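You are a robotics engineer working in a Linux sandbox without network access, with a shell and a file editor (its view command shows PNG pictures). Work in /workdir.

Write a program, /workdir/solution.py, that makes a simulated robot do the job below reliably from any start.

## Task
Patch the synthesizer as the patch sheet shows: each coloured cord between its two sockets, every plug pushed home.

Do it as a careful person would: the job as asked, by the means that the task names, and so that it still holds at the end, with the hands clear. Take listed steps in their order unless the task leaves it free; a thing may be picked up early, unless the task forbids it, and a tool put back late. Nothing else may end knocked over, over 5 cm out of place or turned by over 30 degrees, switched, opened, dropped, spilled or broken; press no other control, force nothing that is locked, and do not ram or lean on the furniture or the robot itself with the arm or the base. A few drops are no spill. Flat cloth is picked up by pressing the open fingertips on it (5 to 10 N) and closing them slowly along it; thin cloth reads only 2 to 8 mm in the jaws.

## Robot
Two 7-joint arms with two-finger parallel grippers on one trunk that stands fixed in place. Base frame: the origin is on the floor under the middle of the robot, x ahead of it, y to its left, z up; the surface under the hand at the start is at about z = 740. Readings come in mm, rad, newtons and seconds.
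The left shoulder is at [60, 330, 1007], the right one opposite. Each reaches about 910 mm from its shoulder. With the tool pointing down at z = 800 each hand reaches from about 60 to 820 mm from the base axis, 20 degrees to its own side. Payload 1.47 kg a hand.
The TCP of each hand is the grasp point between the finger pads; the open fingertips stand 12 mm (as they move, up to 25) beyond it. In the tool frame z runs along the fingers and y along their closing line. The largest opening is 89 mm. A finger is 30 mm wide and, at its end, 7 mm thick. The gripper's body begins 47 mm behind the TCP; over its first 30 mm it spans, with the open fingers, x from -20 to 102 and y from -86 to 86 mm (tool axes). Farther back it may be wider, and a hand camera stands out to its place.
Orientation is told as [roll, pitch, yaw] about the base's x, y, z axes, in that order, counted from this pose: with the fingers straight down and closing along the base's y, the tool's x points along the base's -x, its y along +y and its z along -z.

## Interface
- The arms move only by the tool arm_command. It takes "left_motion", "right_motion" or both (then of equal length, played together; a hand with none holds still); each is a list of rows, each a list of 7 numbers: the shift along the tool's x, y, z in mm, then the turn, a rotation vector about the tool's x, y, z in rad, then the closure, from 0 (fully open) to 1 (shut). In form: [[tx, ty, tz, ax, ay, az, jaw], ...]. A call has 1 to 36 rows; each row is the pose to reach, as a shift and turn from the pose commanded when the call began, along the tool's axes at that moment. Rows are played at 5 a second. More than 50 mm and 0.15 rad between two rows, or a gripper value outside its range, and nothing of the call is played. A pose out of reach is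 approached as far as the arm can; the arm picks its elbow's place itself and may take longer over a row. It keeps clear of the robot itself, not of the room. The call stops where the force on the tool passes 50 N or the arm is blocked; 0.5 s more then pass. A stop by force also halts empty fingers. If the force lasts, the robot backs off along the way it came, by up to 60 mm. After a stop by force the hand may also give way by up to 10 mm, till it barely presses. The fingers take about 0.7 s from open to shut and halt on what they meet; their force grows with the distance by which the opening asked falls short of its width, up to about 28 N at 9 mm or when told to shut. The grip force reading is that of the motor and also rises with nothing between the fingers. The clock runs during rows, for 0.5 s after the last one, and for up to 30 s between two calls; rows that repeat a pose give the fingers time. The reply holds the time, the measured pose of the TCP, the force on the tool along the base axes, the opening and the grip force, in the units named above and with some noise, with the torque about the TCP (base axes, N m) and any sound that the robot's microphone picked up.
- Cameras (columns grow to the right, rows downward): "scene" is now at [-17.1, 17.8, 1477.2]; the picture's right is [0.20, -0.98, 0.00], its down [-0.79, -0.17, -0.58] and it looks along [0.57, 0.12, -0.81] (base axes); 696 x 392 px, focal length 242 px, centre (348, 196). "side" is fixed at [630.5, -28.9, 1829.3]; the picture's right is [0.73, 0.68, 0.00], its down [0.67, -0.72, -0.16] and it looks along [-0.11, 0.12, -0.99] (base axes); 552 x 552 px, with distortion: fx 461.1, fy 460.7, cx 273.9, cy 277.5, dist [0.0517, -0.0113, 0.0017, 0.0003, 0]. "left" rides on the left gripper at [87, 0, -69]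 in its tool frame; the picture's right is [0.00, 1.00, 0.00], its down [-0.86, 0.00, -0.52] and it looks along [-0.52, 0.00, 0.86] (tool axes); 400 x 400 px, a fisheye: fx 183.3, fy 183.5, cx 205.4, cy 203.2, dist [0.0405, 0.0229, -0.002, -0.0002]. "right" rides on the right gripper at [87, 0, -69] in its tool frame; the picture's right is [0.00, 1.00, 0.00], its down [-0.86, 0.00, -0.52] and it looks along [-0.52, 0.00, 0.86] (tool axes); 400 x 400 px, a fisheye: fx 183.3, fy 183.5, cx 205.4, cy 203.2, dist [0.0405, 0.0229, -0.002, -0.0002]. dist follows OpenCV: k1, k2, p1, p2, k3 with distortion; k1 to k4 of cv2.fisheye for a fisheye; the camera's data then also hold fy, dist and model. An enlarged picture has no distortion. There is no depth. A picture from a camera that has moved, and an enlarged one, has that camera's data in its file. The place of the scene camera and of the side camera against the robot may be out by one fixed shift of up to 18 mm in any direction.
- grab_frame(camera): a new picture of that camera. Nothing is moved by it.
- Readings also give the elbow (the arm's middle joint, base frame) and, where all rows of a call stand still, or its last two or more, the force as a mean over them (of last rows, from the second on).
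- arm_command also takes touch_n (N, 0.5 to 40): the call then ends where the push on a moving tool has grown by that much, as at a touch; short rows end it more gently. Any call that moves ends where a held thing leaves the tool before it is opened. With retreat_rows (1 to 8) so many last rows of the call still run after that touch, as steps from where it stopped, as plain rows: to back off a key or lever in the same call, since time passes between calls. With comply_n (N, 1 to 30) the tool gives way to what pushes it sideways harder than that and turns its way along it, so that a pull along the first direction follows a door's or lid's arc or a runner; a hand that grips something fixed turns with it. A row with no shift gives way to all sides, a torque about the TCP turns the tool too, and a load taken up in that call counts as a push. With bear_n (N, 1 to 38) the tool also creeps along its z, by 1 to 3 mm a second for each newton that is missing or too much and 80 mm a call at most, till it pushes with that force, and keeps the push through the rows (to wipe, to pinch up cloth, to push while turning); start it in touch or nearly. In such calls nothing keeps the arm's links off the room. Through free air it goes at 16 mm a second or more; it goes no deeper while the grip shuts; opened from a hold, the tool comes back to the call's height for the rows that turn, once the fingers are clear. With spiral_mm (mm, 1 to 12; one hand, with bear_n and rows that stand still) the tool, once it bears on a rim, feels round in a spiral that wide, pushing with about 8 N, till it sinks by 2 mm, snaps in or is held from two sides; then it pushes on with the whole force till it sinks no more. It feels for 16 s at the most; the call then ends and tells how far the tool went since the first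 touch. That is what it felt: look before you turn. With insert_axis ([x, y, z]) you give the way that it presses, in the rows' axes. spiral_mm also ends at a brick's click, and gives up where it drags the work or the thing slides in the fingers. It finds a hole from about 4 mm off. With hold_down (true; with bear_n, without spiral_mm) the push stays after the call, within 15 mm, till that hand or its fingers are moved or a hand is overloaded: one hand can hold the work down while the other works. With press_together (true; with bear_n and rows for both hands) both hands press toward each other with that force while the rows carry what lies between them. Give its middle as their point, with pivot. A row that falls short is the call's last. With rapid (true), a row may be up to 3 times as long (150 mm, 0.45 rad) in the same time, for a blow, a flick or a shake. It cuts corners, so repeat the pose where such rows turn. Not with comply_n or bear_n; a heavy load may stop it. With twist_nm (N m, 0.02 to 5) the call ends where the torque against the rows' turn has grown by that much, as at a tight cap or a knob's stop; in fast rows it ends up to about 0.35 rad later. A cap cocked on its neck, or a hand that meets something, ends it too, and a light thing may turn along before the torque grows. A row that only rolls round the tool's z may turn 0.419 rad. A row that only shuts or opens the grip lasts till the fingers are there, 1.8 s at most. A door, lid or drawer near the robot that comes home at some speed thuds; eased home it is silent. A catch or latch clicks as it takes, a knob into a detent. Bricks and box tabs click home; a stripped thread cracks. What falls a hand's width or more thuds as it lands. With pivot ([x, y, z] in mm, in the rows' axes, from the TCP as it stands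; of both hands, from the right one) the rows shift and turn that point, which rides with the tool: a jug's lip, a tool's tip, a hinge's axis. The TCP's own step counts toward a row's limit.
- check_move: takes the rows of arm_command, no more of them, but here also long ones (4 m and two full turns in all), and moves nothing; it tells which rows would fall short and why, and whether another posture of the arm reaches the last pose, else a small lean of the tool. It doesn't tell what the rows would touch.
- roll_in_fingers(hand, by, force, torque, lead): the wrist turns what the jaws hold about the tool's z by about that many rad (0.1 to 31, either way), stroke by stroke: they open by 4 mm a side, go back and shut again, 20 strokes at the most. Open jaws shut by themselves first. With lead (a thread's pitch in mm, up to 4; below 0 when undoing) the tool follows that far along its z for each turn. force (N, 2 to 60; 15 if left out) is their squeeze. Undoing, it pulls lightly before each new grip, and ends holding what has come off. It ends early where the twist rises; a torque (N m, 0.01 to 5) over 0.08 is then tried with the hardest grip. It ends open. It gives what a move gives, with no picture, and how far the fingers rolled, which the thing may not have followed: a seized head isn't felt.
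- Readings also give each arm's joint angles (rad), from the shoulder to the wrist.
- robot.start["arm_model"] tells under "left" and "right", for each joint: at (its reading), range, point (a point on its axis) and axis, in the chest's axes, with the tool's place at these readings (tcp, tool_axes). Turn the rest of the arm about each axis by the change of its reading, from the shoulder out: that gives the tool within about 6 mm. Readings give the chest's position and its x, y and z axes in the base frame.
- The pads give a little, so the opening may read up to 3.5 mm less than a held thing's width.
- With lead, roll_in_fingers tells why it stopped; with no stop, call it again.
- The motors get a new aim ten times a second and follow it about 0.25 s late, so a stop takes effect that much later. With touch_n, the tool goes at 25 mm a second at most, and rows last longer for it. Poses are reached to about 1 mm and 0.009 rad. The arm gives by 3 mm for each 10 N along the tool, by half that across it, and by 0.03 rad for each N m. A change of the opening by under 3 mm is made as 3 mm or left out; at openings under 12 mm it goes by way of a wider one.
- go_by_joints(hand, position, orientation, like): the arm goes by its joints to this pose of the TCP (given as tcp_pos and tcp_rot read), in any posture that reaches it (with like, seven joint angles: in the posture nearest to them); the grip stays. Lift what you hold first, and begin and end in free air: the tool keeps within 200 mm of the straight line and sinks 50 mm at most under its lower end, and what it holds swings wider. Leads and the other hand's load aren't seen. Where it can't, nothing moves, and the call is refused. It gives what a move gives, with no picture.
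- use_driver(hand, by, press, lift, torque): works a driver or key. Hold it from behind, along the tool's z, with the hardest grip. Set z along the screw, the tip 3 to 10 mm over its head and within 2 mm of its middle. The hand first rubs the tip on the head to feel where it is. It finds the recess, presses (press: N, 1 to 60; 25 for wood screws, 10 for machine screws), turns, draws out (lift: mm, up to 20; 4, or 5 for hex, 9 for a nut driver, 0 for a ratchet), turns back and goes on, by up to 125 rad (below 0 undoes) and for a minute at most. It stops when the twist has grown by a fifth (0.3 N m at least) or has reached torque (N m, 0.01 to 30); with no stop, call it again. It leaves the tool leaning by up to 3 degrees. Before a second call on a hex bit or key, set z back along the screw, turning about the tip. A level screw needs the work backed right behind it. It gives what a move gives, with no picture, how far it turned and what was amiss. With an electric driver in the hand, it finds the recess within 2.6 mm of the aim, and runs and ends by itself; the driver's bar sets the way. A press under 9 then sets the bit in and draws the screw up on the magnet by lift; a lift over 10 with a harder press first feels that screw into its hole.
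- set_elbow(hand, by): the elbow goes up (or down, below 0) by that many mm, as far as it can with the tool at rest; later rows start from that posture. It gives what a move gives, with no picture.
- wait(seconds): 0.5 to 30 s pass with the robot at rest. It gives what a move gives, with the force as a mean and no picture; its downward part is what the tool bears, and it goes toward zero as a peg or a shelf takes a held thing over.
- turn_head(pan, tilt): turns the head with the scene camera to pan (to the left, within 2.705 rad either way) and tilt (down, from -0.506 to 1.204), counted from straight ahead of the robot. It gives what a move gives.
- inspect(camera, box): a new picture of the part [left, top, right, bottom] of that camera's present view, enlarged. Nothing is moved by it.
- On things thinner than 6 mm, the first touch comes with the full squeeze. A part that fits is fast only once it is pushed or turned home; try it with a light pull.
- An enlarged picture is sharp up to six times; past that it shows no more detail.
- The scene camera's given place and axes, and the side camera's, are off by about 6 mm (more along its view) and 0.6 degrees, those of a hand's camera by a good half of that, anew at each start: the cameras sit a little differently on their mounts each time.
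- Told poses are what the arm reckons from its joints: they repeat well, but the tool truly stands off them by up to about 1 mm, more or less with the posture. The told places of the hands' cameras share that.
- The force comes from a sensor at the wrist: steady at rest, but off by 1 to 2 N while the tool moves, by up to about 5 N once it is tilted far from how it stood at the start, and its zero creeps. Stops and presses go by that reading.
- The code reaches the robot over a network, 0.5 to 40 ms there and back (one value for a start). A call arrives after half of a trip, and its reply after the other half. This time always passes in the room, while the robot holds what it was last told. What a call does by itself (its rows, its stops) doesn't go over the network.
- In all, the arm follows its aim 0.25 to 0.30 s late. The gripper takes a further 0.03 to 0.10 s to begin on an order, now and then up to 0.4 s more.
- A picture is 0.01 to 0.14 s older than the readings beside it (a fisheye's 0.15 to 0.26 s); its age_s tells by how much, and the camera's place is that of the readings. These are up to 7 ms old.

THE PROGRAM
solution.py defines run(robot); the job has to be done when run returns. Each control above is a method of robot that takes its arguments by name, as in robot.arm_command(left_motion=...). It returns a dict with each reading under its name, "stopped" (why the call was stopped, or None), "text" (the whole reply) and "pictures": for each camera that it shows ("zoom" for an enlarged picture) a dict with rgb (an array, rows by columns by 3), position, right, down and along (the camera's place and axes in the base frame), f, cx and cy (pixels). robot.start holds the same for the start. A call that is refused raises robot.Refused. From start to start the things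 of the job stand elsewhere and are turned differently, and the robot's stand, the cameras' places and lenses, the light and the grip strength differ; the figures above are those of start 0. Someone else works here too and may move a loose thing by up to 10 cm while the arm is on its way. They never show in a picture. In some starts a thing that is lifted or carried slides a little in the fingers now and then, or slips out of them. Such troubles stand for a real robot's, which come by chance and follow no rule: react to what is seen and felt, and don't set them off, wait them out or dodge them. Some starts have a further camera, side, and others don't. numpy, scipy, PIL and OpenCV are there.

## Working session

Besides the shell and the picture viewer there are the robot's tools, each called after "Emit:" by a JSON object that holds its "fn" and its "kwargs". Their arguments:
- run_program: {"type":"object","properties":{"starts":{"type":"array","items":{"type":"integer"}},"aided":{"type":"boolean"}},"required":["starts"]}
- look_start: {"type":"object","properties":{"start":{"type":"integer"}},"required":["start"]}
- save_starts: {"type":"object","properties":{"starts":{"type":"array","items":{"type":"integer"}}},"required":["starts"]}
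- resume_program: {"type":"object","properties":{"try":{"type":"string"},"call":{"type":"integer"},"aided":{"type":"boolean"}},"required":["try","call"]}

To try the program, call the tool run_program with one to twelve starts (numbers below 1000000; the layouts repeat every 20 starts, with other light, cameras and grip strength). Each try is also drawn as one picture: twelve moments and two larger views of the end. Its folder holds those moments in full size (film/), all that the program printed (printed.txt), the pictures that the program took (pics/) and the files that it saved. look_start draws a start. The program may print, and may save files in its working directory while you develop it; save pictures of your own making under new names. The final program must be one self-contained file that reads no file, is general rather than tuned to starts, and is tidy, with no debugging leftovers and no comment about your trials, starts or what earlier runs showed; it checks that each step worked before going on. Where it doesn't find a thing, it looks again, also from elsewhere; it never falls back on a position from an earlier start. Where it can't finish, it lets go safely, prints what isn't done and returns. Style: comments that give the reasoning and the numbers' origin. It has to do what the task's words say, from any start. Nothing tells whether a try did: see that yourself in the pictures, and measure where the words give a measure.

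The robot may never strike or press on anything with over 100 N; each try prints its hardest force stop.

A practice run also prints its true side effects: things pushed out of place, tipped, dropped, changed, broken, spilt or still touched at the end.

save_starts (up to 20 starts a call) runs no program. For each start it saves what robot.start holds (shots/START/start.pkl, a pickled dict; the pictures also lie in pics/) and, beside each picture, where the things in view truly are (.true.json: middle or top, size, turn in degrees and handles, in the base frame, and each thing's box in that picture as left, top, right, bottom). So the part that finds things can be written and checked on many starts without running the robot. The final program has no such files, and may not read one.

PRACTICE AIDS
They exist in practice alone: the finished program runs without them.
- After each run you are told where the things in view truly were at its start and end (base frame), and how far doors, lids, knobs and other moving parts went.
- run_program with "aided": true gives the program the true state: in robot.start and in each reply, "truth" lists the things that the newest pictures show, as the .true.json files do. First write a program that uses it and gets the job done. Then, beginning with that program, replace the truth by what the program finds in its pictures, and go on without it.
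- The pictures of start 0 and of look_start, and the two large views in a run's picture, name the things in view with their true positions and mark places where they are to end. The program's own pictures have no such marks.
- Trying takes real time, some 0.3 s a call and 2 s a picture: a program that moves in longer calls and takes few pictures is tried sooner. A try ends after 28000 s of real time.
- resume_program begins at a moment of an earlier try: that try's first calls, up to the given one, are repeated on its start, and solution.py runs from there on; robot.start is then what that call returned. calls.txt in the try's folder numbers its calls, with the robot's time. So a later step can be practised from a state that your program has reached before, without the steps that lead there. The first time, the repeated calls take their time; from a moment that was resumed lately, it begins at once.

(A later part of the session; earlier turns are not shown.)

```bash
cd /workdir && cat src/30_plugs.py src/50_arm.py src/55_body.py
```

```text
# ---------------------------------------------------------------------------------------------------- plugs

# Hue in degrees after white balance, and how far it may stray: about half the way to the next colour.
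HUES = {"red": (3, 14), "orange": (30, 13), "yellow": (56, 16), "green": (132, 40), "blue": (215, 28),
        "purple": (271, 28)}
COLOURS = ("white", *HUES)


def balanced(view):
    """The picture without its colour cast: table, panel and sheet are grey, and fill most of it."""
    pixels = view.rgb[::4, ::4].reshape(-1, 3)
    top = pixels.max(1)
    grey = pixels[(pixels.min(1) > 0.68 * top) & (top > 40) & (top < 245)]
    cast = np.median(grey / grey.mean(1, keepdims=True), axis=0) if len(grey) > 100 else np.ones(3)
    rgb = (view.rgb / cast).astype(np.float32)
    return np.where(view.rgb > 250, rgb.max(2, keepdims=True), rgb)  # a channel that is cut off stays the top one


def colour_map(view, colour):
    """How much each pixel shows a cord of that colour, from 0 to 1."""
    if colour not in view.maps:
        hue, saturation, value = cv2.split(cv2.cvtColor(balanced(view), cv2.COLOR_RGB2HSV))
        if colour == "white":  # twice as bright as the table, which is the picture's middle grey
            middle = value[(value > 35) & (value < 170)]
            table = np.median(middle) if middle.size else 100.0
            share = np.clip((value / table - 1.3) / 0.5, 0, 1) * np.clip((0.3 - saturation) / 0.1, 0, 1)
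        else:  # cords have a saturation of 0.45 to 0.75
            stray = np.abs((hue - HUES[colour][0] + 180) % 360 - 180) / HUES[colour][1]
            share = np.clip((saturation * value / (value + 25) - 0.14) / 0.2, 0, 1) * np.clip(3.5 - 3 * stray, 0, 1)
        view.maps[colour] = share.astype(np.float32)
    return view.maps[colour]


class Plug:
    """A plug as seen: its middle, the way its tip points, and how well its outline fitted (1 at best)."""

    def __init__(self, colour, middle, axis, score=0.0):
        self.colour, self.middle, self.axis, self.score = colour, np.asarray(middle, float), unit(axis), score

    def at(self, along):
        return self.middle + np.multiply.outer(along, self.axis)


def outline_score(view, share, colour, middles, directions, slack):
    """For many poses at once: the colour slack mm inside the body's outline minus that slack mm outside it."""
    sight = unit(middles - view.place)
    cosine = np.sum(sight * directions, 1, keepdims=True)
    side = unit(np.cross(directions, sight) + 1e-9)
    bulge = np.cross(side, directions) * -np.sign(cosine)  # where the front rim sticks out farthest in the picture
    lengthwise = slack / np.sqrt(np.maximum(1 - cosine ** 2, 0.2))
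    inside, outside = [], []
    for along, sign in itertools.product(np.linspace(BODY_BACK + 3, BODY_FRONT - 3, 5), (1, -1)):
        inside.append(along * directions + sign * (BODY_R - slack) * side)
        outside.append(along * directions + sign * (BODY_R + slack) * side)
    # The strain relief hides the middle of the back rim; on the front one a bright pin would pass for white.
    front = (0.75, 0.85) if colour == "white" else (0.2, 0.5, 0.8)
    for end, way, places in ((BODY_FRONT, 1, front), (BODY_BACK, -1, (0.8,))):
        for aside, sign in itertools.product(places, (1, -1)):
            rim = end * directions + BODY_R * (sign * aside * side + way * np.sqrt(1 - aside ** 2) * bulge)
            inside.append(rim - way * lengthwise * directions)
            outside.append(rim + way * lengthwise * directions)
    step = view.sample(share, middles + np.array(inside)) - view.sample(share, middles + np.array(outside))
    return step.mean(0)


def fit_plug(views, plug, shifts, tilts, rounds=(3.0, 3.0, 2.2, 2.2, 1.5, 1.5, 1.2, 1.0, 1.0, 1.0)):
    """The pose near plug whose outline fits the views best. shifts and tilts are the ways, each as long as its
    uncertainty, in which its middle and its axis are free. A cloud of poses is narrowed down round by round."""
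    free = len(shifts) + len(tilts)
    random = np.random.default_rng(0)
    mean, spread = np.zeros(free), np.eye(free)
    body = plug.at((BODY_BACK + BODY_FRONT) / 2)

    def poses(cloud):
        directions = unit(plug.axis + cloud[:, len(shifts):] @ np.array(tilts))
        return body + cloud[:, :len(shifts)] @ np.array(shifts) - (BODY_BACK + BODY_FRONT) / 2 * directions, directions

    def scores(cloud, slack, soft):
        return np.mean([outline_score(v, blur(colour_map(v, plug.colour), soft / v.pixel_size(body)), plug.colour,
                                      *poses(cloud), slack) for v in views], 0)

    for slack in rounds:
        cloud = random.multivariate_normal(mean, spread, 300 * free)
        best = cloud[np.argsort(scores(cloud, slack, 0.7 * slack))[-15 * free:]]
        mean, spread = best.mean(0), 2 * np.cov(best.T) + 1e-6 * np.eye(free)
    middle, axis = poses(mean[None])
    return Plug(plug.colour, middle[0], axis[0], float(scores(mean[None], 1.8, 0.3)[0]))


def cord_side(view, plug):
    """From -1 to 1: how surely the cord leaves the plug at the end that is taken for its back. The strain relief has
    the cord's colour and the pin has not; a pin may mirror something white, but nothing goes on from it."""
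    along, aside = np.mgrid[-70:71, -40:41]
    side = unit(np.cross(plug.axis, plug.middle - view.place))
    share = view.sample(colour_map(view, plug.colour),
                        plug.at(along + (BODY_BACK + BODY_FRONT) / 2) + aside[..., None] * side)
    parts = ndimage.label((share > 0.4) & ((np.abs(along) > 17) | (np.abs(aside) > 10)))[0]

    def cord_at(out):
        stub = (np.abs(out - 21) < 4) & (np.abs(aside) < 3)
        joined = np.isin(parts, parts[stub & (parts > 0)]) & ((out > 50) | (np.abs(aside) > 6))
        return (share[stub].mean() + min(joined.sum() / 80, 1)) / 2

    return float(cord_at(-along) - cord_at(along))


def plugs_in(view, colour, grid, allowed):
    """The plugs that lie level at the allowed points of a 1 mm grid, the clearest first."""
    share = colour_map(view, colour)
    # A cord alone fills half of a 12 mm disc, a plug all of it; what also fills a wide ring is something bigger.
    thick, around = (cv2.filter2D(view.sample(share, grid), -1, annulus(*radii)) for radii in ((-1, 6), (10, 16)))
    thick *= allowed & (around < 0.55)
    soft = blur(share, 1.5 / view.pixel_size(grid[0, 0]))
    found = []
    while thick.max() > 0.72 and len(found) < 12:
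        peak = grid[np.unravel_index(thick.argmax(), thick.shape)]
        near = np.linalg.norm(grid - peak, axis=2)
        spots = grid[(near < 14) & (thick > thick.max() - 0.12)][::3]
        ways = np.array([heading(a) for a in np.arange(36) * np.pi / 18])
        directions = np.tile(ways, (len(spots), 1))
        middles = np.repeat(spots, len(ways), 0) - (BODY_BACK + BODY_FRONT) / 2 * directions
        best = outline_score(view, soft, colour, middles, directions, 2.5).argmax()
        plug = Plug(colour, middles[best], directions[best])
        if cord_side(view, plug) < 0:
            plug = Plug(colour, plug.at(BODY_BACK + BODY_FRONT), -plug.axis)
        plug = fit_plug([view], plug, 2 * np.eye(3)[:2], [0.1 * np.cross(UP, plug.axis)], (2.2, 1.5, 1.5, 1.2, 1.2))
        thick[(near < 6) | (distance_to_segment(grid, *plug.at([BODY_BACK - 5, BODY_FRONT])) < 10)] = 0
        found.append(plug)
    return sorted((p for p in found if p.score > 0.5 and cord_side(view, p) > 0.15), key=lambda p: -p.score)


def vacant(view, colour, socket):
    """Whether a socket has lost its plug. Crossing cords hide 0.7 of a plug at the most. A white plug cannot be told
    from the panel, but it hides the socket's ring."""
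    if colour == "white":
        return ring_centre(view, socket) is not None
    side = unit(np.cross(UP, socket - view.place))
    body = socket + np.outer(np.arange(4, 26, 3), UP)[:, None] + np.outer([-4, 0, 4], side)
    return view.sample(colour_map(view, colour), body).mean() < 0.15


# ---------------------------------------------------------------------------------------------------- kinematics

# The hand as balls (x, y, z, radius in tool axes), fitted to its outline with the fingers half open.
HAND_BALLS = np.array([(0, 0, -18, 30), (0, 48, -42, 20), (0, -48, -42, 20), (0, 18, -78, 38), (0, -18, -78, 38),
                       (0, 0, -122, 48), (-42, 0, -98, 24), (93, 0, -80, 21), (60, 0, -104, 10), (0, 0, -170, 46),
                       (0, 0, -220, 46), (0, 0, -262, 50)], float)
BALL_R = np.concatenate([HAND_BALLS[:, 3], np.full(9, 55.0)])  # and nine more for the forearm and the upper arm
# The robot lets its two hands come close, but stops well short of an arm, whose elbow it places itself.
WIDE_R = BALL_R + 35 * (BALL_R >= 50)


class Arm:
    """One arm's kinematics, from the robot's own model. All methods also take whole arrays of postures."""

    def __init__(self, model, chest):
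        self.at = np.array(model["at"])
        self.low, self.high = np.array(model["range"]).T
        self.points = np.array(model["point"]) + chest
        self.axis = unit(model["axis"])
        self.skew = np.array([np.cross(np.eye(3), a) for a in self.axis])
        self.tool = Pose(np.array(model["tcp"]) + chest, turn(rotvec(np.array(model["tool_axes"]).T)))
        self.shoulder = self.points[0]

    def forward(self, q):
        """The tool's pose, and each joint's point and axis."""
        change = (q - self.at)[..., None, None]
        turns = np.eye(3) + np.sin(change) * self.skew + (1 - np.cos(change)) * (self.skew @ self.skew)
        rotation, shift = np.eye(3), np.zeros(3)
        points, directions = np.empty((2, *q.shape, 3))
        for i in range(7):
            points[..., i, :], directions[..., i, :] = rotation @ self.points[i] + shift, rotation @ self.axis[i]
            rotation = rotation @ turns[..., i, :, :]
            shift = points[..., i, :] - rotation @ self.points[i]
        return Pose(shift, rotation) @ self.tool, points, directions

    def solve(self, pose, q, steps, tidy):
        """Joint angles for the poses by least steps from q, and how far they miss (1 is a radian or 300 mm).
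        With tidy, the spare freedom is spent on keeping the elbow up and the joints off their limits."""
        for left in range(steps, -1, -1):
            now, points, directions = self.forward(q)
            error = np.concatenate([(pose.place - now.place) / 300, rotvec(pose.axes @ flip(now.axes))], -1)
            miss = np.linalg.norm(error, axis=-1)
            if not left:
                return q, miss
            moves = np.concatenate([np.cross(directions, now.place[..., None, :] - points) / 300, directions], -1)
            wish = 4 * (np.maximum(0, self.low + 0.6 - q) - np.maximum(0, q - self.high + 0.6)) - q * np.eye(7)[2]
            wish = wish[..., None] * (tidy if left > steps / 2 else 0)
            damping = (1e-4 + 0.02 * miss ** 2)[..., None, None] * np.eye(6)
            change = (wish + moves @ np.linalg.solve(flip(moves) @ moves + damping,
                                                     error[..., None] - flip(moves) @ wish))[..., 0]
            q = np.clip(q + change / np.maximum(1, 2 * np.abs(change).max(-1, keepdims=True)), self.low, self.high)

    def strain(self, q):
        """A cost that grows near the joints' limits, a straight wrist, and a stretched elbow (straight at 0.4)."""
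        room = np.minimum(q - self.low, self.high - q)
        return (30 * np.sum(np.maximum(0, 0.5 - room) ** 2, -1) + 20 * np.maximum(0, 0.45 - np.abs(q[..., 5])) ** 2
                + 20 * np.maximum(0, 0.95 - q[..., 3]) ** 2 + 0.5 * q[..., 2] ** 2)

    def posture(self, poses):
        """For each of the poses the easiest posture with the elbow up, and how far it misses."""
        roll, spin = choices((0, 1.4, -1.4), (-1.8, 1.8))
        swing = azimuth(poses.place - self.shoulder)[..., None] * self.axis[0, 2]
        seeds = np.stack(np.broadcast_arrays(swing, 0.2, 0.0, 1.6, roll, 1.2, spin), -1).reshape(-1, 7)
        q, miss = self.solve(Pose(np.repeat(poses.place.reshape(-1, 3), 6, 0),
                                  np.repeat(poses.axes.reshape(-1, 3, 3), 6, 0)), seeds, 20, 0.3)
        best = (self.strain(q) + 1e3 * miss).reshape(-1, 6).argmin(1) + np.arange(0, len(q), 6)
        return q[best].reshape(*swing.shape[:-1], 7), miss[best].reshape(swing.shape[:-1])

    def balls(self, q):
        """The middles of the balls that stand for the hand and the arm; BALL_R has their radii."""
        tool, points, _ = self.forward(q)
        return np.concatenate([tool.place[..., None, :] + HAND_BALLS[:, :3] @ flip(tool.axes),
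                               np.linspace(points[..., 3, :], points[..., 4, :], 6, axis=-2),
                               np.linspace(points[..., 1, :], points[..., 2, :], 3, axis=-2)], -2)


def gap(balls, others):
    """The least distance between two arms."""
    squares = np.sum(balls ** 2, -1)[..., None] + np.sum(others ** 2, -1)[..., None, :] - 2 * balls @ flip(others)
    return (np.sqrt(np.abs(squares)) - np.maximum(WIDE_R[:, None] + BALL_R, BALL_R[:, None] + WIDE_R)).min((-1, -2))


# ---------------------------------------------------------------------------------------------------- the robot

TOOL_AT_ZERO = np.diag([-1.0, 1.0, -1.0])  # the tool's axes at roll = pitch = yaw = 0
FULL_OPENING = 89.0
YIELD = 0.35  # mm a newton: an arm gives by about 0.7, and half of that keeps a correction from swinging
LENS = Pose([87, 0, -69], axes([-0.516, 0, 0.857], np.array([0, 1, 0])))  # a hand's camera, from the description


def log(body, *words):  # DBG
    print("%6.1f" % body.reading["t"], *[np.round(w, 2) if isinstance(w, (float, np.ndarray)) else w[:17] if isinstance(w, str) and w.startswith("stopped") else w for w in words], file=open("log.txt", "a"), flush=True)  # DBG
class Body:
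    """The robot's controls in terms of poses."""

    def __init__(self, robot):
        self.robot, self.reading = robot, robot.start
        chest = np.array(robot.start["chest position"])
        self.arms = {hand: Arm(robot.start["arm_model"][hand], chest) for hand in HANDS}
        self.opening = {hand: FULL_OPENING for hand in HANDS}
        self.lenses = {name: robot.start["pictures"][name] for name in ("scene", *HANDS)}
        self.fix = {name: np.zeros(6) for name in self.lenses}

    def pose(self, hand):
        return Pose(self.reading[hand + "_tcp_pos"],
                    Rotation.from_euler("xyz", self.reading[hand + "_tcp_rot"]).as_matrix() @ TOOL_AT_ZERO)

    def joints(self, hand):
        return np.array(self.reading[hand + "_joint angles"])

    def width(self, hand):
        return self.reading[hand + "_gripper_width"]

    def force(self, hand):
        return np.array(self.reading[hand + "_contact_force"])

    def rest(self, seconds=0.5):
        self.reading = self.robot.wait(seconds=seconds)

    def rows(self, hand, poses):
        """A row for each pose. Rows count from the pose last commanded, which is the measured one only in free air;
        giving poses as offsets from the measured one keeps whatever push there is."""
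        offsets = [self.pose(hand).inverse() @ pose for pose in poses]
        closure = 1 - self.opening[hand] / FULL_OPENING
        return {hand + "_motion": [[*at.place.tolist(), *rotvec(at.axes).tolist(), closure] for at in offsets]}

    def command(self, **arguments):
        try:
            self.reading = self.robot.arm_command(**arguments)
        except self.robot.Refused as refusal:
            raise Trouble(f"a move was refused ({refusal})") from refusal
        if "heard" in self.reading["text"]: log(self, "   note", re.findall("heard.*", self.reading["text"]))  # DBG
        return self.reading["stopped"]

    def play(self, hand, poses, **options):
        return self.command(**self.rows(hand, poses), **options)

    def between(self):
        return (self.pose("left").place + self.pose("right").place) / 2

    def carry(self, goal, squeeze):
        """Take the point between the hands to goal in steps of 3 mm, while they hold something between them: the
        left one bears the force squeeze, the right one its opposite, and they share the rest evenly. They move only
        with a good hold, and go no lower once the thing rests."""
        for _ in range(40):
            left, right = (self.force(hand) for hand in HANDS)
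            way, excess = goal - self.between(), (left - right) / 2 - squeeze
            way[2] = max(way[2], YIELD * (left + right)[2])
            log(self, "carry", way, left, right, self.reading["stopped"] and " " + self.reading["stopped"])  # DBG
            if np.linalg.norm(way) < 2 and np.linalg.norm(excess) < 3:
                return
            shift, give = limit(way, 3) * (np.linalg.norm(excess) < 10), limit(YIELD * excess, 4)
            self.command(**self.rows("left", 3 * [self.pose("left") + (shift + give)]),
                         **self.rows("right", 3 * [self.pose("right") + (shift - give)]))

    def glide(self, hand, *poses, step=40.0, twist=0.12, opening=None, settle=0, **options):
        """Go through the poses in straight lines, easing in and out. Returns why it was stopped, if it was."""
        if opening is not None:
            self.opening[hand] = float(opening)
        path = [self.pose(hand), *poses]
        ends = np.cumsum([0] + [max(a.stride(b, step, twist), 1e-6) for a, b in zip(path, path[1:])])
        count = int(np.ceil(ends[-1] + (1 if ends[-1] > 2 else 0)))
        pace = np.ones(count)
        pace[[0, -1]] = 0.5
        rows = []
        for at in ends[-1] * np.cumsum(pace) / pace.sum():
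            leg = min(int(np.searchsorted(ends, at)), len(poses)) - 1
            rows.append(path[leg].toward(path[leg + 1], (at - ends[leg]) / (ends[leg + 1] - ends[leg])))
        rows += rows[-1:] * settle
        # The rows of one call turn by less than half a turn, so that their rotation vectors never wrap.
        for part in np.array_split(np.arange(len(rows)), -(-len(rows) // min(36, int(2.9 / twist)))):
            stopped = self.play(hand, [rows[i] for i in part], **options)
            if stopped or self.pose(hand).stride(rows[part[-1]], 12, 0.08) > 1:
                self.log_stop(hand, stopped, rows[part[-1]], options)  # DBG
                return stopped or "it fell short"
        return None
    def log_stop(self, hand, stopped, goal, options):  # DBG
        if not stopped or options.get("touch_n", 0) != 3: log(self, "stop", hand, options.get("touch_n"), self.pose(hand).place, self.pose(hand).place - goal.place, self.force(hand), " " + str(stopped)[11:80], *([] if stopped else [self.joints(hand)]))  # DBG

    def move(self, hand, *poses, **options):
        """A glide that has to arrive."""
        stopped = self.glide(hand, *poses, **options)
        if stopped:
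            raise Trouble(f"the {hand} hand did not get where it was sent ({stopped[:70]})")

    def grip(self, hand, opening):
        self.opening[hand] = float(opening)
        self.play(hand, [self.pose(hand)])
        return self.width(hand)

    def release(self, hand, opening):
        """Open, and wait till the arm has sprung to the pose that it was told."""
        self.grip(hand, opening)
        self.rest()

    def swing(self, hand, q):
        """Go by the joints to a posture."""
        tool = self.arms[hand].forward(q)[0]
        angles = Rotation.from_matrix(tool.axes @ TOOL_AT_ZERO).as_euler("xyz")
        try:
            self.reading = self.robot.go_by_joints(hand=hand, position=tool.place.tolist(),
                                                   orientation=angles.tolist(), like=q.tolist())
        except self.robot.Refused as refusal:
            raise Trouble(f"the {hand} arm found no way ({refusal})") from refusal
        if self.reading["stopped"]:
            raise Trouble(f"the {hand} arm was stopped ({self.reading['stopped']})")

    def turn_head(self, pan, tilt):
        self.reading = self.robot.turn_head(pan=pan, tilt=tilt)
        self.lenses["scene"] = self.robot.grab_frame(camera="scene")["pictures"]["scene"]

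    def camera(self, name):
        """A camera's pose before calibration. A hand's is reckoned from the tool's pose, so that what it sees is
        placed exactly relative to the tool; the place that the pictures tell strays by 0.7 mm from that."""
        if name == "scene":
            lens = self.lenses[name]
            return Pose(lens["position"], np.column_stack([lens["right"], lens["down"], lens["along"]]))
        return self.pose(name) @ LENS

    def look(self, name, points, margin):
        """An enlarged picture that holds the points with margin mm around them."""
        lens, camera = self.lenses[name], self.camera(name)
        local = camera.inverse().point(np.atleast_2d(points))
        if name == "scene":
            flat, depth = local[:, :2] / local[:, 2:], local[:, 2:]
        else:  # a fisheye: the distance from the picture's centre goes with the angle
            aside = np.linalg.norm(local[:, :2], axis=1, keepdims=True) + 1e-6
            angle = np.arctan2(aside, local[:, 2:])
            flat = local[:, :2] / aside * angle * (1 + lens["dist"][0] * angle ** 2 + lens["dist"][1] * angle ** 4)
            depth = np.linalg.norm(local, axis=1, keepdims=True)
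        pixels, room = [lens["cx"], lens["cy"]] + lens["f"] * flat, lens["f"] * margin / depth
        size = np.array(lens["rgb"].shape[1::-1])
        box = [*np.clip((pixels - room).min(0), 0, size - 20), *np.clip((pixels + room).max(0), 20, size)]
        picture = self.robot.inspect(camera=name, box=[float(b) for b in box])["pictures"]["zoom"]
        return View(picture, camera.place, camera.axes).fixed(self.fix[name])
```

```bash
cd /workdir && cat src/58_room.py src/60_plan.py
```

```text
# ---------------------------------------------------------------------------------------------------- the room

class Room:
    """What is known of the table and the things on it."""

    def __init__(self, panel, sheet, table):
        self.panel, self.sheet, self.table = panel, sheet, table
        self.home = panel.middle
        self.plugged = {}  # socket: colour
        self.litter = {}   # colour: the points of the table where that cord was last seen

    def floor(self, point):
        return PANEL_Z if self.panel.outside(point) < 0 else TABLE_Z

    def anchor(self, socket):
        """Where the cord of a plug in this socket can first bend."""
        return self.panel.socket(*socket) + (BODY_FRONT - TAIL + 25) * UP

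    def free(self, points, but):
        """The level distance from the points to the nearest lying cord of any colour but one, up to 200 mm."""
        spots = np.vstack([[[1e4, 1e4]], *(spots for colour, spots in self.litter.items() if colour != but)])
        return np.minimum(spatial.cKDTree(spots).query(points[..., :2])[0], 200)

    def corner_over(self, colour):
        """The corner of the case that a cord was last seen to lie within 60 mm of, or None."""
        distances = span(self.panel.corners()[:, None, :2] - self.litter[colour]).min(1, initial=np.inf)
        return self.panel.corners()[distances.argmin()] if distances.min() < 60 else None

    def leeway(self):
        """How far the case is from the sheet's foot."""
        return self.sheet.distance(np.linspace(*self.panel.corners()[2:], 9) + (TABLE_Z - PANEL_Z) * UP).min()

    def hurdle(self, socket, way):
        """How high the tip of a cord's first plug is carried to a socket. Plugs stand 40 mm high, but the lower it
        comes in, from the heading way, the less the other one is dragged after it."""
        place = self.panel.socket(*socket)
        near = [distance_to_segment(self.panel.socket(*s), place, place + 200 * heading(way)) for s in self.plugged]
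        return 60.0 if min(near, default=99) < 26 else 30.0

    def crowding(self, balls):
        """The cost of an arm's nearness to the table, the case, its plugs, the sheet and the robot's trunk."""
        height, aside = balls[..., 2], self.panel.outside(balls)
        behind = (balls - self.panel.middle) @ self.panel.back > 1.5 * ROW_PITCH  # there the knobs stand, 20 mm high
        hard = np.minimum(height - TABLE_Z, np.hypot(np.maximum(aside, 0), np.maximum(height - PANEL_Z - 20 * behind, 0)))
        for socket in self.plugged:
            place = self.panel.socket(*socket)
            hard = np.minimum(hard, distance_to_segment(balls, place, place + 25 * UP) + 2)
        trunk = (balls[..., 0] - BALL_R)[..., :len(HAND_BALLS)].min(-1)
        # The fingers' ball has to come close. For the rest of the arm, the cords that arch over the panel count too.
        arches = np.hypot(np.maximum(aside + 20, 0), np.maximum(height - PANEL_Z - 90, 0)) - BALL_R
        return (worse((hard - BALL_R)[..., 0], 5, -10) + worse((hard - BALL_R)[..., 1:].min(-1), 22, -8)
                + worse((self.sheet.distance(balls) - BALL_R).min(-1), 50, 10) + worse(trunk, 170, 90)
                + bool(self.plugged) * np.clip(-arches[..., 3:].min(-1) / 15, 0, 3))


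# ---------------------------------------------------------------------------------------------------- planning

# The picker's 30 mm wide fingers cover the pin from 5 mm before the body on. Shut, they end 25.3 mm beyond the TCP.
# Their ends are rounded and ride over a pin that they take too high, so they go 10 mm under its axis, or to the table.
PINCH, PINCH_DEPTH, FINGER_LENGTH = 25.0, 15.0, 25.3
# The setter holds the body's back 20 mm, which keeps its fingertips 10 mm off the panel and leaves the cord 40 mm
# to bend out under the palm.
PAD_ON_PLUG, PAD_ON_TOOL = -14.0, 16.0
TETHER = 190.0   # how far apart two plugs' tails may be, 25 mm up the cord each: 267 mm of cord, less 25 to spare
DANGLE_Z = 1060.0  # with one plug this high the other hangs free
NO_WAY = 40.0    # a cost from which on a move is not tried


def worse(value, good, bad):
    """A cost that is 0 up to good and grows as a square, to NO_WAY at bad."""
    return NO_WAY * np.maximum(0, (value - good) / (bad - good)) ** 2


def pinch_pose(plug, facing, lean, floor):
    """The picker's pose on a lying plug's pin. Its camera is on the cord's side for facing = 1, on the tip's for -1;
    its top leans toward the tip by lean."""
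    ahead = heading(azimuth(plug.axis))
    down = -np.multiply.outer(np.cos(lean), UP) - np.multiply.outer(np.sin(lean), ahead)
    pose = Pose(plug.at(PINCH) - PINCH_DEPTH * down, axes(down, -np.multiply.outer(facing, ahead)))
    corner = pose.place[..., 2] - FINGER_LENGTH * np.cos(lean) - 15 * np.abs(np.sin(lean))
    return pose + np.multiply.outer(np.maximum(0, floor - corner), UP)


def viewpoints(grasp, facing):
    """Two poses from which the picker's camera looks steeply down on the plug's body, past its own fingers."""
    return [grasp.shifted(np.multiply.outer(facing - 1, [35, 0, 0]) + [0, aside, -65]) for aside in (35, -35)]


def pinched(tool, plug, roll):
    """The plug's pose in the picker's axes once the jaws have centred it. A plug's z points to its tip; its x is the
    side that the setter's camera will be on, here so far round the plug from the picker's y."""
    middle, axis = tool.inverse().point(plug.middle), plug.axis @ tool.axes
    return Pose(middle * [1, 0, 1], axes(axis * [1, 0, 1], np.array([0, 1, 0])) @ turn(np.multiply.outer(roll, UP)))


def grip_pose(lean):
    """The setter's pose in the plug's axes. Leaning toward the shoulder gives 270 mm more reach a radian."""
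    return Pose(PAD_ON_PLUG * UP, turn(np.multiply.outer(lean, [0, 1, 0]))).shifted(-PAD_ON_TOOL * UP)


def upright(socket, height, yaw):
    """The pose of a plug whose tip is so high over a socket."""
    return Pose(socket + (height + TIP) * UP, axes(-UP, heading(yaw)))


def approach(plug_pose, lean):
    """The setter's way onto a plug, from the upper side so that the cord is brushed down: wait, look, near, hold."""
    return [plug_pose.shifted(offset) @ grip_pose(lean) for offset in ([55, 0, -100], [25, 0, -45], [8, 0, -8], [0, 0, 0])]


def withdrawal(tool):
    """The picker's way off a plug that it has handed over."""
    return [tool.shifted(-70 * UP), tool.shifted(-120 * UP) + np.multiply.outer(np.maximum(0, 1000 - tool.place[..., 2]), UP)]


def plug_yaw(pose):
    """The heading of a plug's x once its tip is tilted straight down."""
    return azimuth(pose.x + pose.x[..., 2:] / (1 - pose.z[..., 2:]) * pose.z)


def dome(radius, top):
    """How high a plug's tip is carried at that distance from its cord's fast end: as high as the cord allows, for
    finished loops stand up to 110 mm over the panel, and a pin that drags one along pinches it."""
    return np.clip(np.sqrt(np.maximum((TETHER - 10) ** 2 - radius ** 2, 0)) - 30, 60, top)


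def roundabout(lying, meeting, goal, anchor, top):
    """The poses by which a plug goes from the hand-over to its socket while its cord is fast at anchor, and the twist
    that the cord has then. It goes round the anchor in the sense in which it turns itself: the other way round, its
    cord would wind about the pin and keep it from going home."""
    first, start, end = (azimuth(pose.place - anchor) for pose in (lying, meeting, goal))
    spin = wrap(plug_yaw(goal) - plug_yaw(meeting))
    arc = wrap(plug_yaw(meeting) - start) + spin - wrap(plug_yaw(goal) - end)
    vias = []
    for share in (0.15, 0.45, 0.75):
        radius = np.clip((1 - share) * span(meeting.place - anchor) + share * span(goal.place - anchor), 70, 160)
        place = anchor + radius[:, None] * heading(start + share * arc)
        place[:, 2] = PANEL_Z + TIP + dome(radius, top)
        vias.append(Pose(place, meeting.toward(goal, share).axes))
    # A flat arch that is swung round one foot turns its other foot twice as far.
    twist = (wrap(azimuth(lying.z) - first) + wrap(plug_yaw(meeting) - plug_yaw(lying)) + spin
             - 2 * (wrap(start - first) + arc))
    return vias, twist


@functools.cache
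def parking(arm, hand):
    """The posture in which a hand is out of the head camera's way and of the other hand's."""
    return arm.posture(Pose([340, 430 * SIDE[hand], 1080], axes(-UP, heading(0.0))))[0]


class Planner:
    """Chooses among many ways of doing each step by following them all with the arms' models."""

    def __init__(self, arms, room):
        self.arms, self.room = arms, room
        self.parked = {hand: arms[hand].balls(parking(arms[hand], hand)) for hand in HANDS}
        self.random, self.whim = np.random.default_rng(0), 0.0

    def varied(self, cost):
        """The costs, shuffled a little for a step that has failed, so that it is not done the same way again."""
        return cost + self.whim * self.random.random(np.shape(cost))

    def reach(self, hand, points):
        return span(points - self.arms[hand].shoulder)

    def raised(self, hand, pose, z):
        """The pose lifted to z and drawn in as far as the reach shrinks: 715 mm at z = 850, 610 at 1100."""
        out = pose.place - self.arms[hand].shoulder
        excess = np.maximum(0, span(out) - np.interp(z, (850, 1100), (690, 570)))
        return pose + (np.multiply.outer(z - pose.place[..., 2], UP) - excess[..., None] * heading(azimuth(out)))

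    def cost(self, hand, q, miss):
        balls = self.arms[hand].balls(q)
        return (self.arms[hand].strain(q) + worse(miss, 0.002, 0.01) + self.room.crowding(balls)
                + worse(gap(balls, self.parked[OTHER[hand]]), 20, -20))

    def follow(self, hand, poses, q=None):
        """Follow the poses from the postures q, or from the best for the first pose. Gives the postures at all the
        poses and the cost of the worst moment."""
        arm = self.arms[hand]
        q, miss = arm.posture(poses[0]) if q is None else (q, 0.0)
        postures, cost = [q], self.cost(hand, q, miss)
        for start, end in zip(poses, poses[1:]):
            count = int(np.ceil(start.stride(end, 80, 0.35) + 1e-6))
            for share in np.arange(1, count + 1) / count:
                pose = start.toward(end, share)
                q, miss = arm.solve(pose, np.broadcast_to(q, (*pose.place.shape[:-1], 7)), 4, 0.1)
                cost = np.maximum(cost, self.cost(hand, q, miss))
            postures.append(q)
        return postures, cost

    def picks(self, hand, plug, tethered):
        """The ways to pinch a plug and to lift it, the best for each way that the hand can face."""
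        # Upright fingers reach deepest; they lean only for a steep plug, or for the sake of the arm.
        slope = -np.arcsin(plug.axis[2])
        facing, extra = choices((1.0, -1.0), (0.0, 0.1, -0.1, 0.2, -0.2))
        lean = np.clip(slope - np.clip(slope, -0.22, 0.22) + extra, -0.35, 0.35)
        grasp = pinch_pose(plug, facing, lean, self.room.floor(plug.at(PINCH)))
        path = [self.raised(hand, grasp, 940.0), *viewpoints(grasp, facing), grasp]
        if tethered:
            path.append(grasp + 80 * UP)
        else:
            # The cord is drawn out from under whatever lies on it, then lifted till its other end hangs free, and
            # taken to the front along the case's side.
            panel = self.room.panel
            path.append(grasp + (30 * heading(azimuth(plug.axis)) + 45 * UP))
            path.append(self.raised(hand, grasp + -60 * panel.back, DANGLE_Z))
            behind = np.maximum(0, (path[-1].place - panel.middle) @ panel.back - CASE[0] + 140)
            path.append(path[-1] + -np.multiply.outer(behind, panel.back))
        postures, cost = self.follow(hand, path)
        cost = self.varied(cost + 10 * np.abs(extra) + 600 * np.maximum(0, extra) * np.clip(slope, 0, 0.2) + (facing < 0)
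                           + worse(self.reach(hand, grasp.place), 600, 1100))
        best = {min(np.flatnonzero(facing == way), key=cost.__getitem__) for way in (1, -1)}
        return [Plan(cost=cost[i], picker=hand, facing=facing[i], above=postures[0][i], grasp=grasp[i],
                     lift=[pose[i] for pose in path[4:]], lifted=postures[-1][i]) for i in best if cost[i] < NO_WAY]

    def landing(self, socket, partner, colour):
        """The heading from a socket in which the cord's other plug had best lie, and its cost. That plug has to be
        on free table, and a hand has to be able to pass it on from there to the partner socket."""
        room = self.room
        place, goal = room.panel.socket(*socket), room.panel.socket(*partner)
        ways = np.arange(36) * np.pi / 18
        line = place + np.multiply.outer([125, 160, 195, 230, 260], heading(ways))
        line[..., 2] = TABLE_Z
        # The farther that plug has to go round this one, the more the cord gets twisted.
        cost = (worse(np.abs(wrap(ways - azimuth(goal - place))), 2.0, 4.8) + np.cos(ways - room.panel.yaw) + 1
                + worse(room.panel.outside(line[0]), 80, -40) + worse(inside(room.table, line[3]), 60, -20)
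                + worse(room.sheet.distance(line[3]), 200, 50) + worse(room.free(line[:2], colour).min(0), 30, -70)
                + worse(room.free(line[2:], colour).min(0), 60, -30))
        options = []
        for hand in HANDS:
            reach = self.reach(hand, line[2])
            total = self.varied(cost + worse(reach, 600, 900) + worse(reach, 330, 150)
                                + worse(self.reach(OTHER[hand], goal), 690, 800))
            options.append((total.min(), hand, total.argmin()))
        best = ways[min(options)[2]], 2 * NO_WAY
        for total, hand, i in sorted(options):
            plug = Plug(colour, line[2, i] + BODY_R * UP, heading(ways[i]))
            for pick in self.picks(hand, plug, True) if total < best[1] else ():
                plan = total < best[1] and self.transfer(pick, plug, partner, room.anchor(socket), azimuth(place - goal))
                sequel = max(plan.cost - 10, 0) if plan else NO_WAY  # an easy hand-over costs up to 10
                best = min(best, (ways[i], total + sequel), key=lambda option: option[1])
        return best

    def insertions(self, hand, socket, cord_way, height):
        """The ways to hold a plug over and in a socket; its cord leaves the hand on the side away from the camera."""
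        yaw, lean = choices(np.arange(18) * np.pi / 9, (0.0, 0.15, -0.15, 0.3, -0.3))
        place = self.room.panel.socket(*socket)
        path = [upright(place, h, yaw) @ grip_pose(lean) for h in (height, BODY_FRONT - TIP)]
        postures, cost = self.follow(hand, path)
        cost = self.varied(cost + 8 * np.abs(lean) + worse(np.abs(wrap(yaw + np.pi - cord_way)), 0.5, 6.0))
        best = np.argsort(cost)[:12]
        best = best[cost[best] < NO_WAY]
        return yaw[best], lean[best], postures[0][best], cost[best]

    def extraction(self, socket):
        """The hand, yaw and lean with which to take hold of a standing plug."""
        colour = self.room.plugged.pop(socket)  # the fingers need not keep clear of this one
        options = [(cost, hand, yaw, lean) for hand in HANDS
                   for yaw, lean, _, cost in zip(*self.insertions(hand, socket, self.room.panel.yaw + np.pi, 60))]
        self.room.plugged[socket] = colour
        if not options:
            raise Trouble(f"no hand reaches the standing {colour} plug")
        return min(options)[1:]

    def meetings(self, plug, anchor):
        """Poses of a plug for the hand-over, and their costs. It points down at a slant so that its cord hangs to
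        one side. A cord that is fast at anchor has to lead there, without being swept through the standing plugs."""
        if anchor is None:
            x, y, way = choices((320, 380, 440, 500), (-220, -75, 75, 220), np.arange(12) * np.pi / 6)
            places = np.column_stack([x, y, np.full(len(x), DANGLE_Z - 40)])
        else:
            radius, z, around, aside = choices((130, 170, 210), (860, 900), np.arange(18) * np.pi / 9, (-0.6, 0, 0.6))
            places, way = anchor + radius[:, None] * heading(around), around + aside
            places[:, 2] = z
        poses = Pose(places, axes(np.sin(0.6) * heading(way) - np.cos(0.6) * UP, UP))
        if anchor is None:  # should it slip, the cord has to fall on the table
            hanging = places - 60 * heading(way)
            cost = worse(self.room.panel.outside(hanging), 90, -30) + worse(inside(self.room.table, hanging), 150, -30)
        else:
            cost = (worse(np.linalg.norm(poses.point((TAIL - 25) * UP) - anchor, axis=1), TETHER - 15, TETHER + 15)
                    + worse(self.room.panel.outside(places), 70, -40) + 2 * np.abs(aside)
                    + worse(np.abs(wrap(around - azimuth(plug.middle - anchor))), 0.8, 3.0))
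        return poses[cost < NO_WAY / 2], self.varied(cost[cost < NO_WAY / 2])

    def transfer(self, pick, plug, socket, anchor, cord_way):
        """The best way from a pick to a socket, or None. cord_way is the heading from the socket to the anchor, or
        to where the other plug is to lie."""
        picker, setter = pick.picker, OTHER[pick.picker]
        place = self.room.panel.socket(*socket)
        top = np.interp(self.reach(setter, place), (665, 690), (120, 60))  # the reach shrinks with the height
        height = self.room.hurdle(socket, cord_way) if anchor is None else dome(span(place - anchor), top)
        yaw, lean, over, set_cost = self.insertions(setter, socket, cord_way, height)
        poses, cost = self.meetings(plug, anchor)
        if not len(yaw) or not len(cost):
            return None
        # Crossed exactly, the setter's knuckle would graze the picker's camera; 0.45 rad to either side clears it.
        index, roll = choices(np.arange(len(cost)), (0.45, -0.45, np.pi + 0.45, np.pi - 0.45))
        offer = poses[index] @ pinched(pick.grasp, plug, roll).inverse()
        # The picker turns by less than 2.4 rad and never holds the plug from below.
        keep = (np.linalg.norm(rotvec(pick.lift[-1].axes.T @ offer.axes), axis=1) < 2.4) & (offer.z[:, 2] < 0.45)
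        if not keep.any():
            return None
        index, roll, offer = index[keep], roll[keep], offer[keep]
        (_, *offered), pick_cost = self.follow(picker, [pick.lift[-1], offer, *withdrawal(offer)], pick.lifted)
        offered.append((offered[-1] + parking(self.arms[picker], picker)) / 2)
        # A wrist that reaches round to the setter's side would have to go home under the setter's arm.
        pick_cost = (pick_cost + cost[index] + np.linalg.norm(offer.place - pick.lift[-1].place, axis=1) / 400
                     + worse(-SIDE[picker] * offer.point(-250 * UP)[:, 1], 0, 220))

        m, s = choices(np.argsort(pick_cost)[:60], np.arange(len(yaw)))
        meeting, goal = poses[index[m]], upright(place, height, yaw[s])
        if anchor is None:  # the dangling plug touches down tip first 230 mm out, and topples as the hand goes on
            vias, twist = [upright(place + 280 * heading(cord_way), DANGLE_Z - 110 - PANEL_Z, yaw[s])], 0.0
        else:
            vias, twist = roundabout(pick.grasp @ pinched(pick.grasp, plug, roll[m]), meeting, goal, anchor, top)
        path = [pose @ grip_pose(lean[s]) for pose in (goal, *vias[::-1])] + approach(meeting, lean[s])[::-1]
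        postures, carry_cost = self.follow(setter, path, over[s])
        taking = [self.arms[setter].balls(q) for q in postures[-4:]]
        giving = [self.arms[picker].balls(q[m]) for q in offered]
        apart = np.min([gap(balls, giving[0]) for balls in taking] + [gap(taking[0], balls) for balls in giving], 0)
        total = (pick.cost + pick_cost[m] + set_cost[s] + carry_cost + worse(apart, 10, -4)
                 + np.linalg.norm(rotvec(flip(meeting.axes) @ goal.axes), axis=1) / 2 + worse(np.abs(twist), 2.6, 8.5))
        i = total.argmin()
        if total[i] > NO_WAY:
            return None
        twist = twist + 0 * total  # DBG
        return Plan(**{**vars(pick), "cost": total[i]}, plug=plug, socket=socket, roll=roll[m[i]], meeting=meeting[i],
                    twist=twist[i],  # DBG
                    wait=postures[-1][i], lean=lean[s[i]], yaw=yaw[s[i]], vias=[via[i] for via in vias], height=height,
                    top=top if anchor is None else height)

    def laying(self, hand, start, q, held, colour, socket, way):
        """The best way from the pose start to lay a held plug down, as poses, and its cost. A cord that is fast in
        a socket is laid from there toward the heading way; a free one is laid out in front of the case, toward the
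        other hand."""
        room = self.room
        if socket is not None:
            aside, radius = choices((0, 0.3, -0.3, 0.6, -0.6), (190, 205))
            way = way + aside
            places = room.panel.socket(*socket) + radius[:, None] * heading(way)
            cost = (5 * np.abs(aside) + (radius < 200) + worse(room.free(places, colour), 50, -70)
                    + worse(room.panel.outside(places), 70, -10))
        else:
            x, y, way = choices(np.arange(280, 561, 40), (-180, -90, 0, 90), -np.pi / 2 + np.arange(-3, 4) * 0.3)
            places, way = np.column_stack([x, y * SIDE[hand], x * 0]), way * SIDE[hand]
            line = places - np.multiply.outer(np.arange(-40, 380, 30), heading(way))
            cost = (worse(self.reach(OTHER[hand], places), 540, 760) + worse(room.free(line, colour).min(0), 40, -90)
                    + worse(inside(room.table, line).min(0), 70, 0) + worse(room.panel.outside(line).min(0), 70, 0))
        # The plug comes down as flat as the hand allows: a setter, whose z is the plug's, slants at 0.8 rad.
        slant = 0.8 * (held.z[2] > 0.7)
        lying = axes(np.cos(slant) * heading(way) - np.sin(slant) * UP, UP)
        lying = Pose(places * [1, 1, 0] + (TABLE_Z + BODY_R + 1 + TIP * np.sin(slant)) * UP, lying)
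        down = min((lying @ Pose(0 * UP, turn(roll * UP)) @ held.inverse() for roll in np.arange(4) * np.pi / 2),
                   key=lambda tool: tool.z[0, 2] - 0.1 * tool.x[0, 2])
        corner = down.place[:, 2] + FINGER_LENGTH * down.z[:, 2] - 15 * np.abs(down.x[:, 2])
        down = down + np.multiply.outer(np.maximum(0, TABLE_Z + 1.2 - corner), UP)
        path = [down + 70 * UP, down]
        if socket is None:
            path.insert(0, down + (-270 * heading(way) + (DANGLE_Z - TABLE_Z - 30) * UP))
        cost = cost + self.follow(hand, [start, *path], q)[1]
        return [pose[cost.argmin()] for pose in path], cost.min()
```

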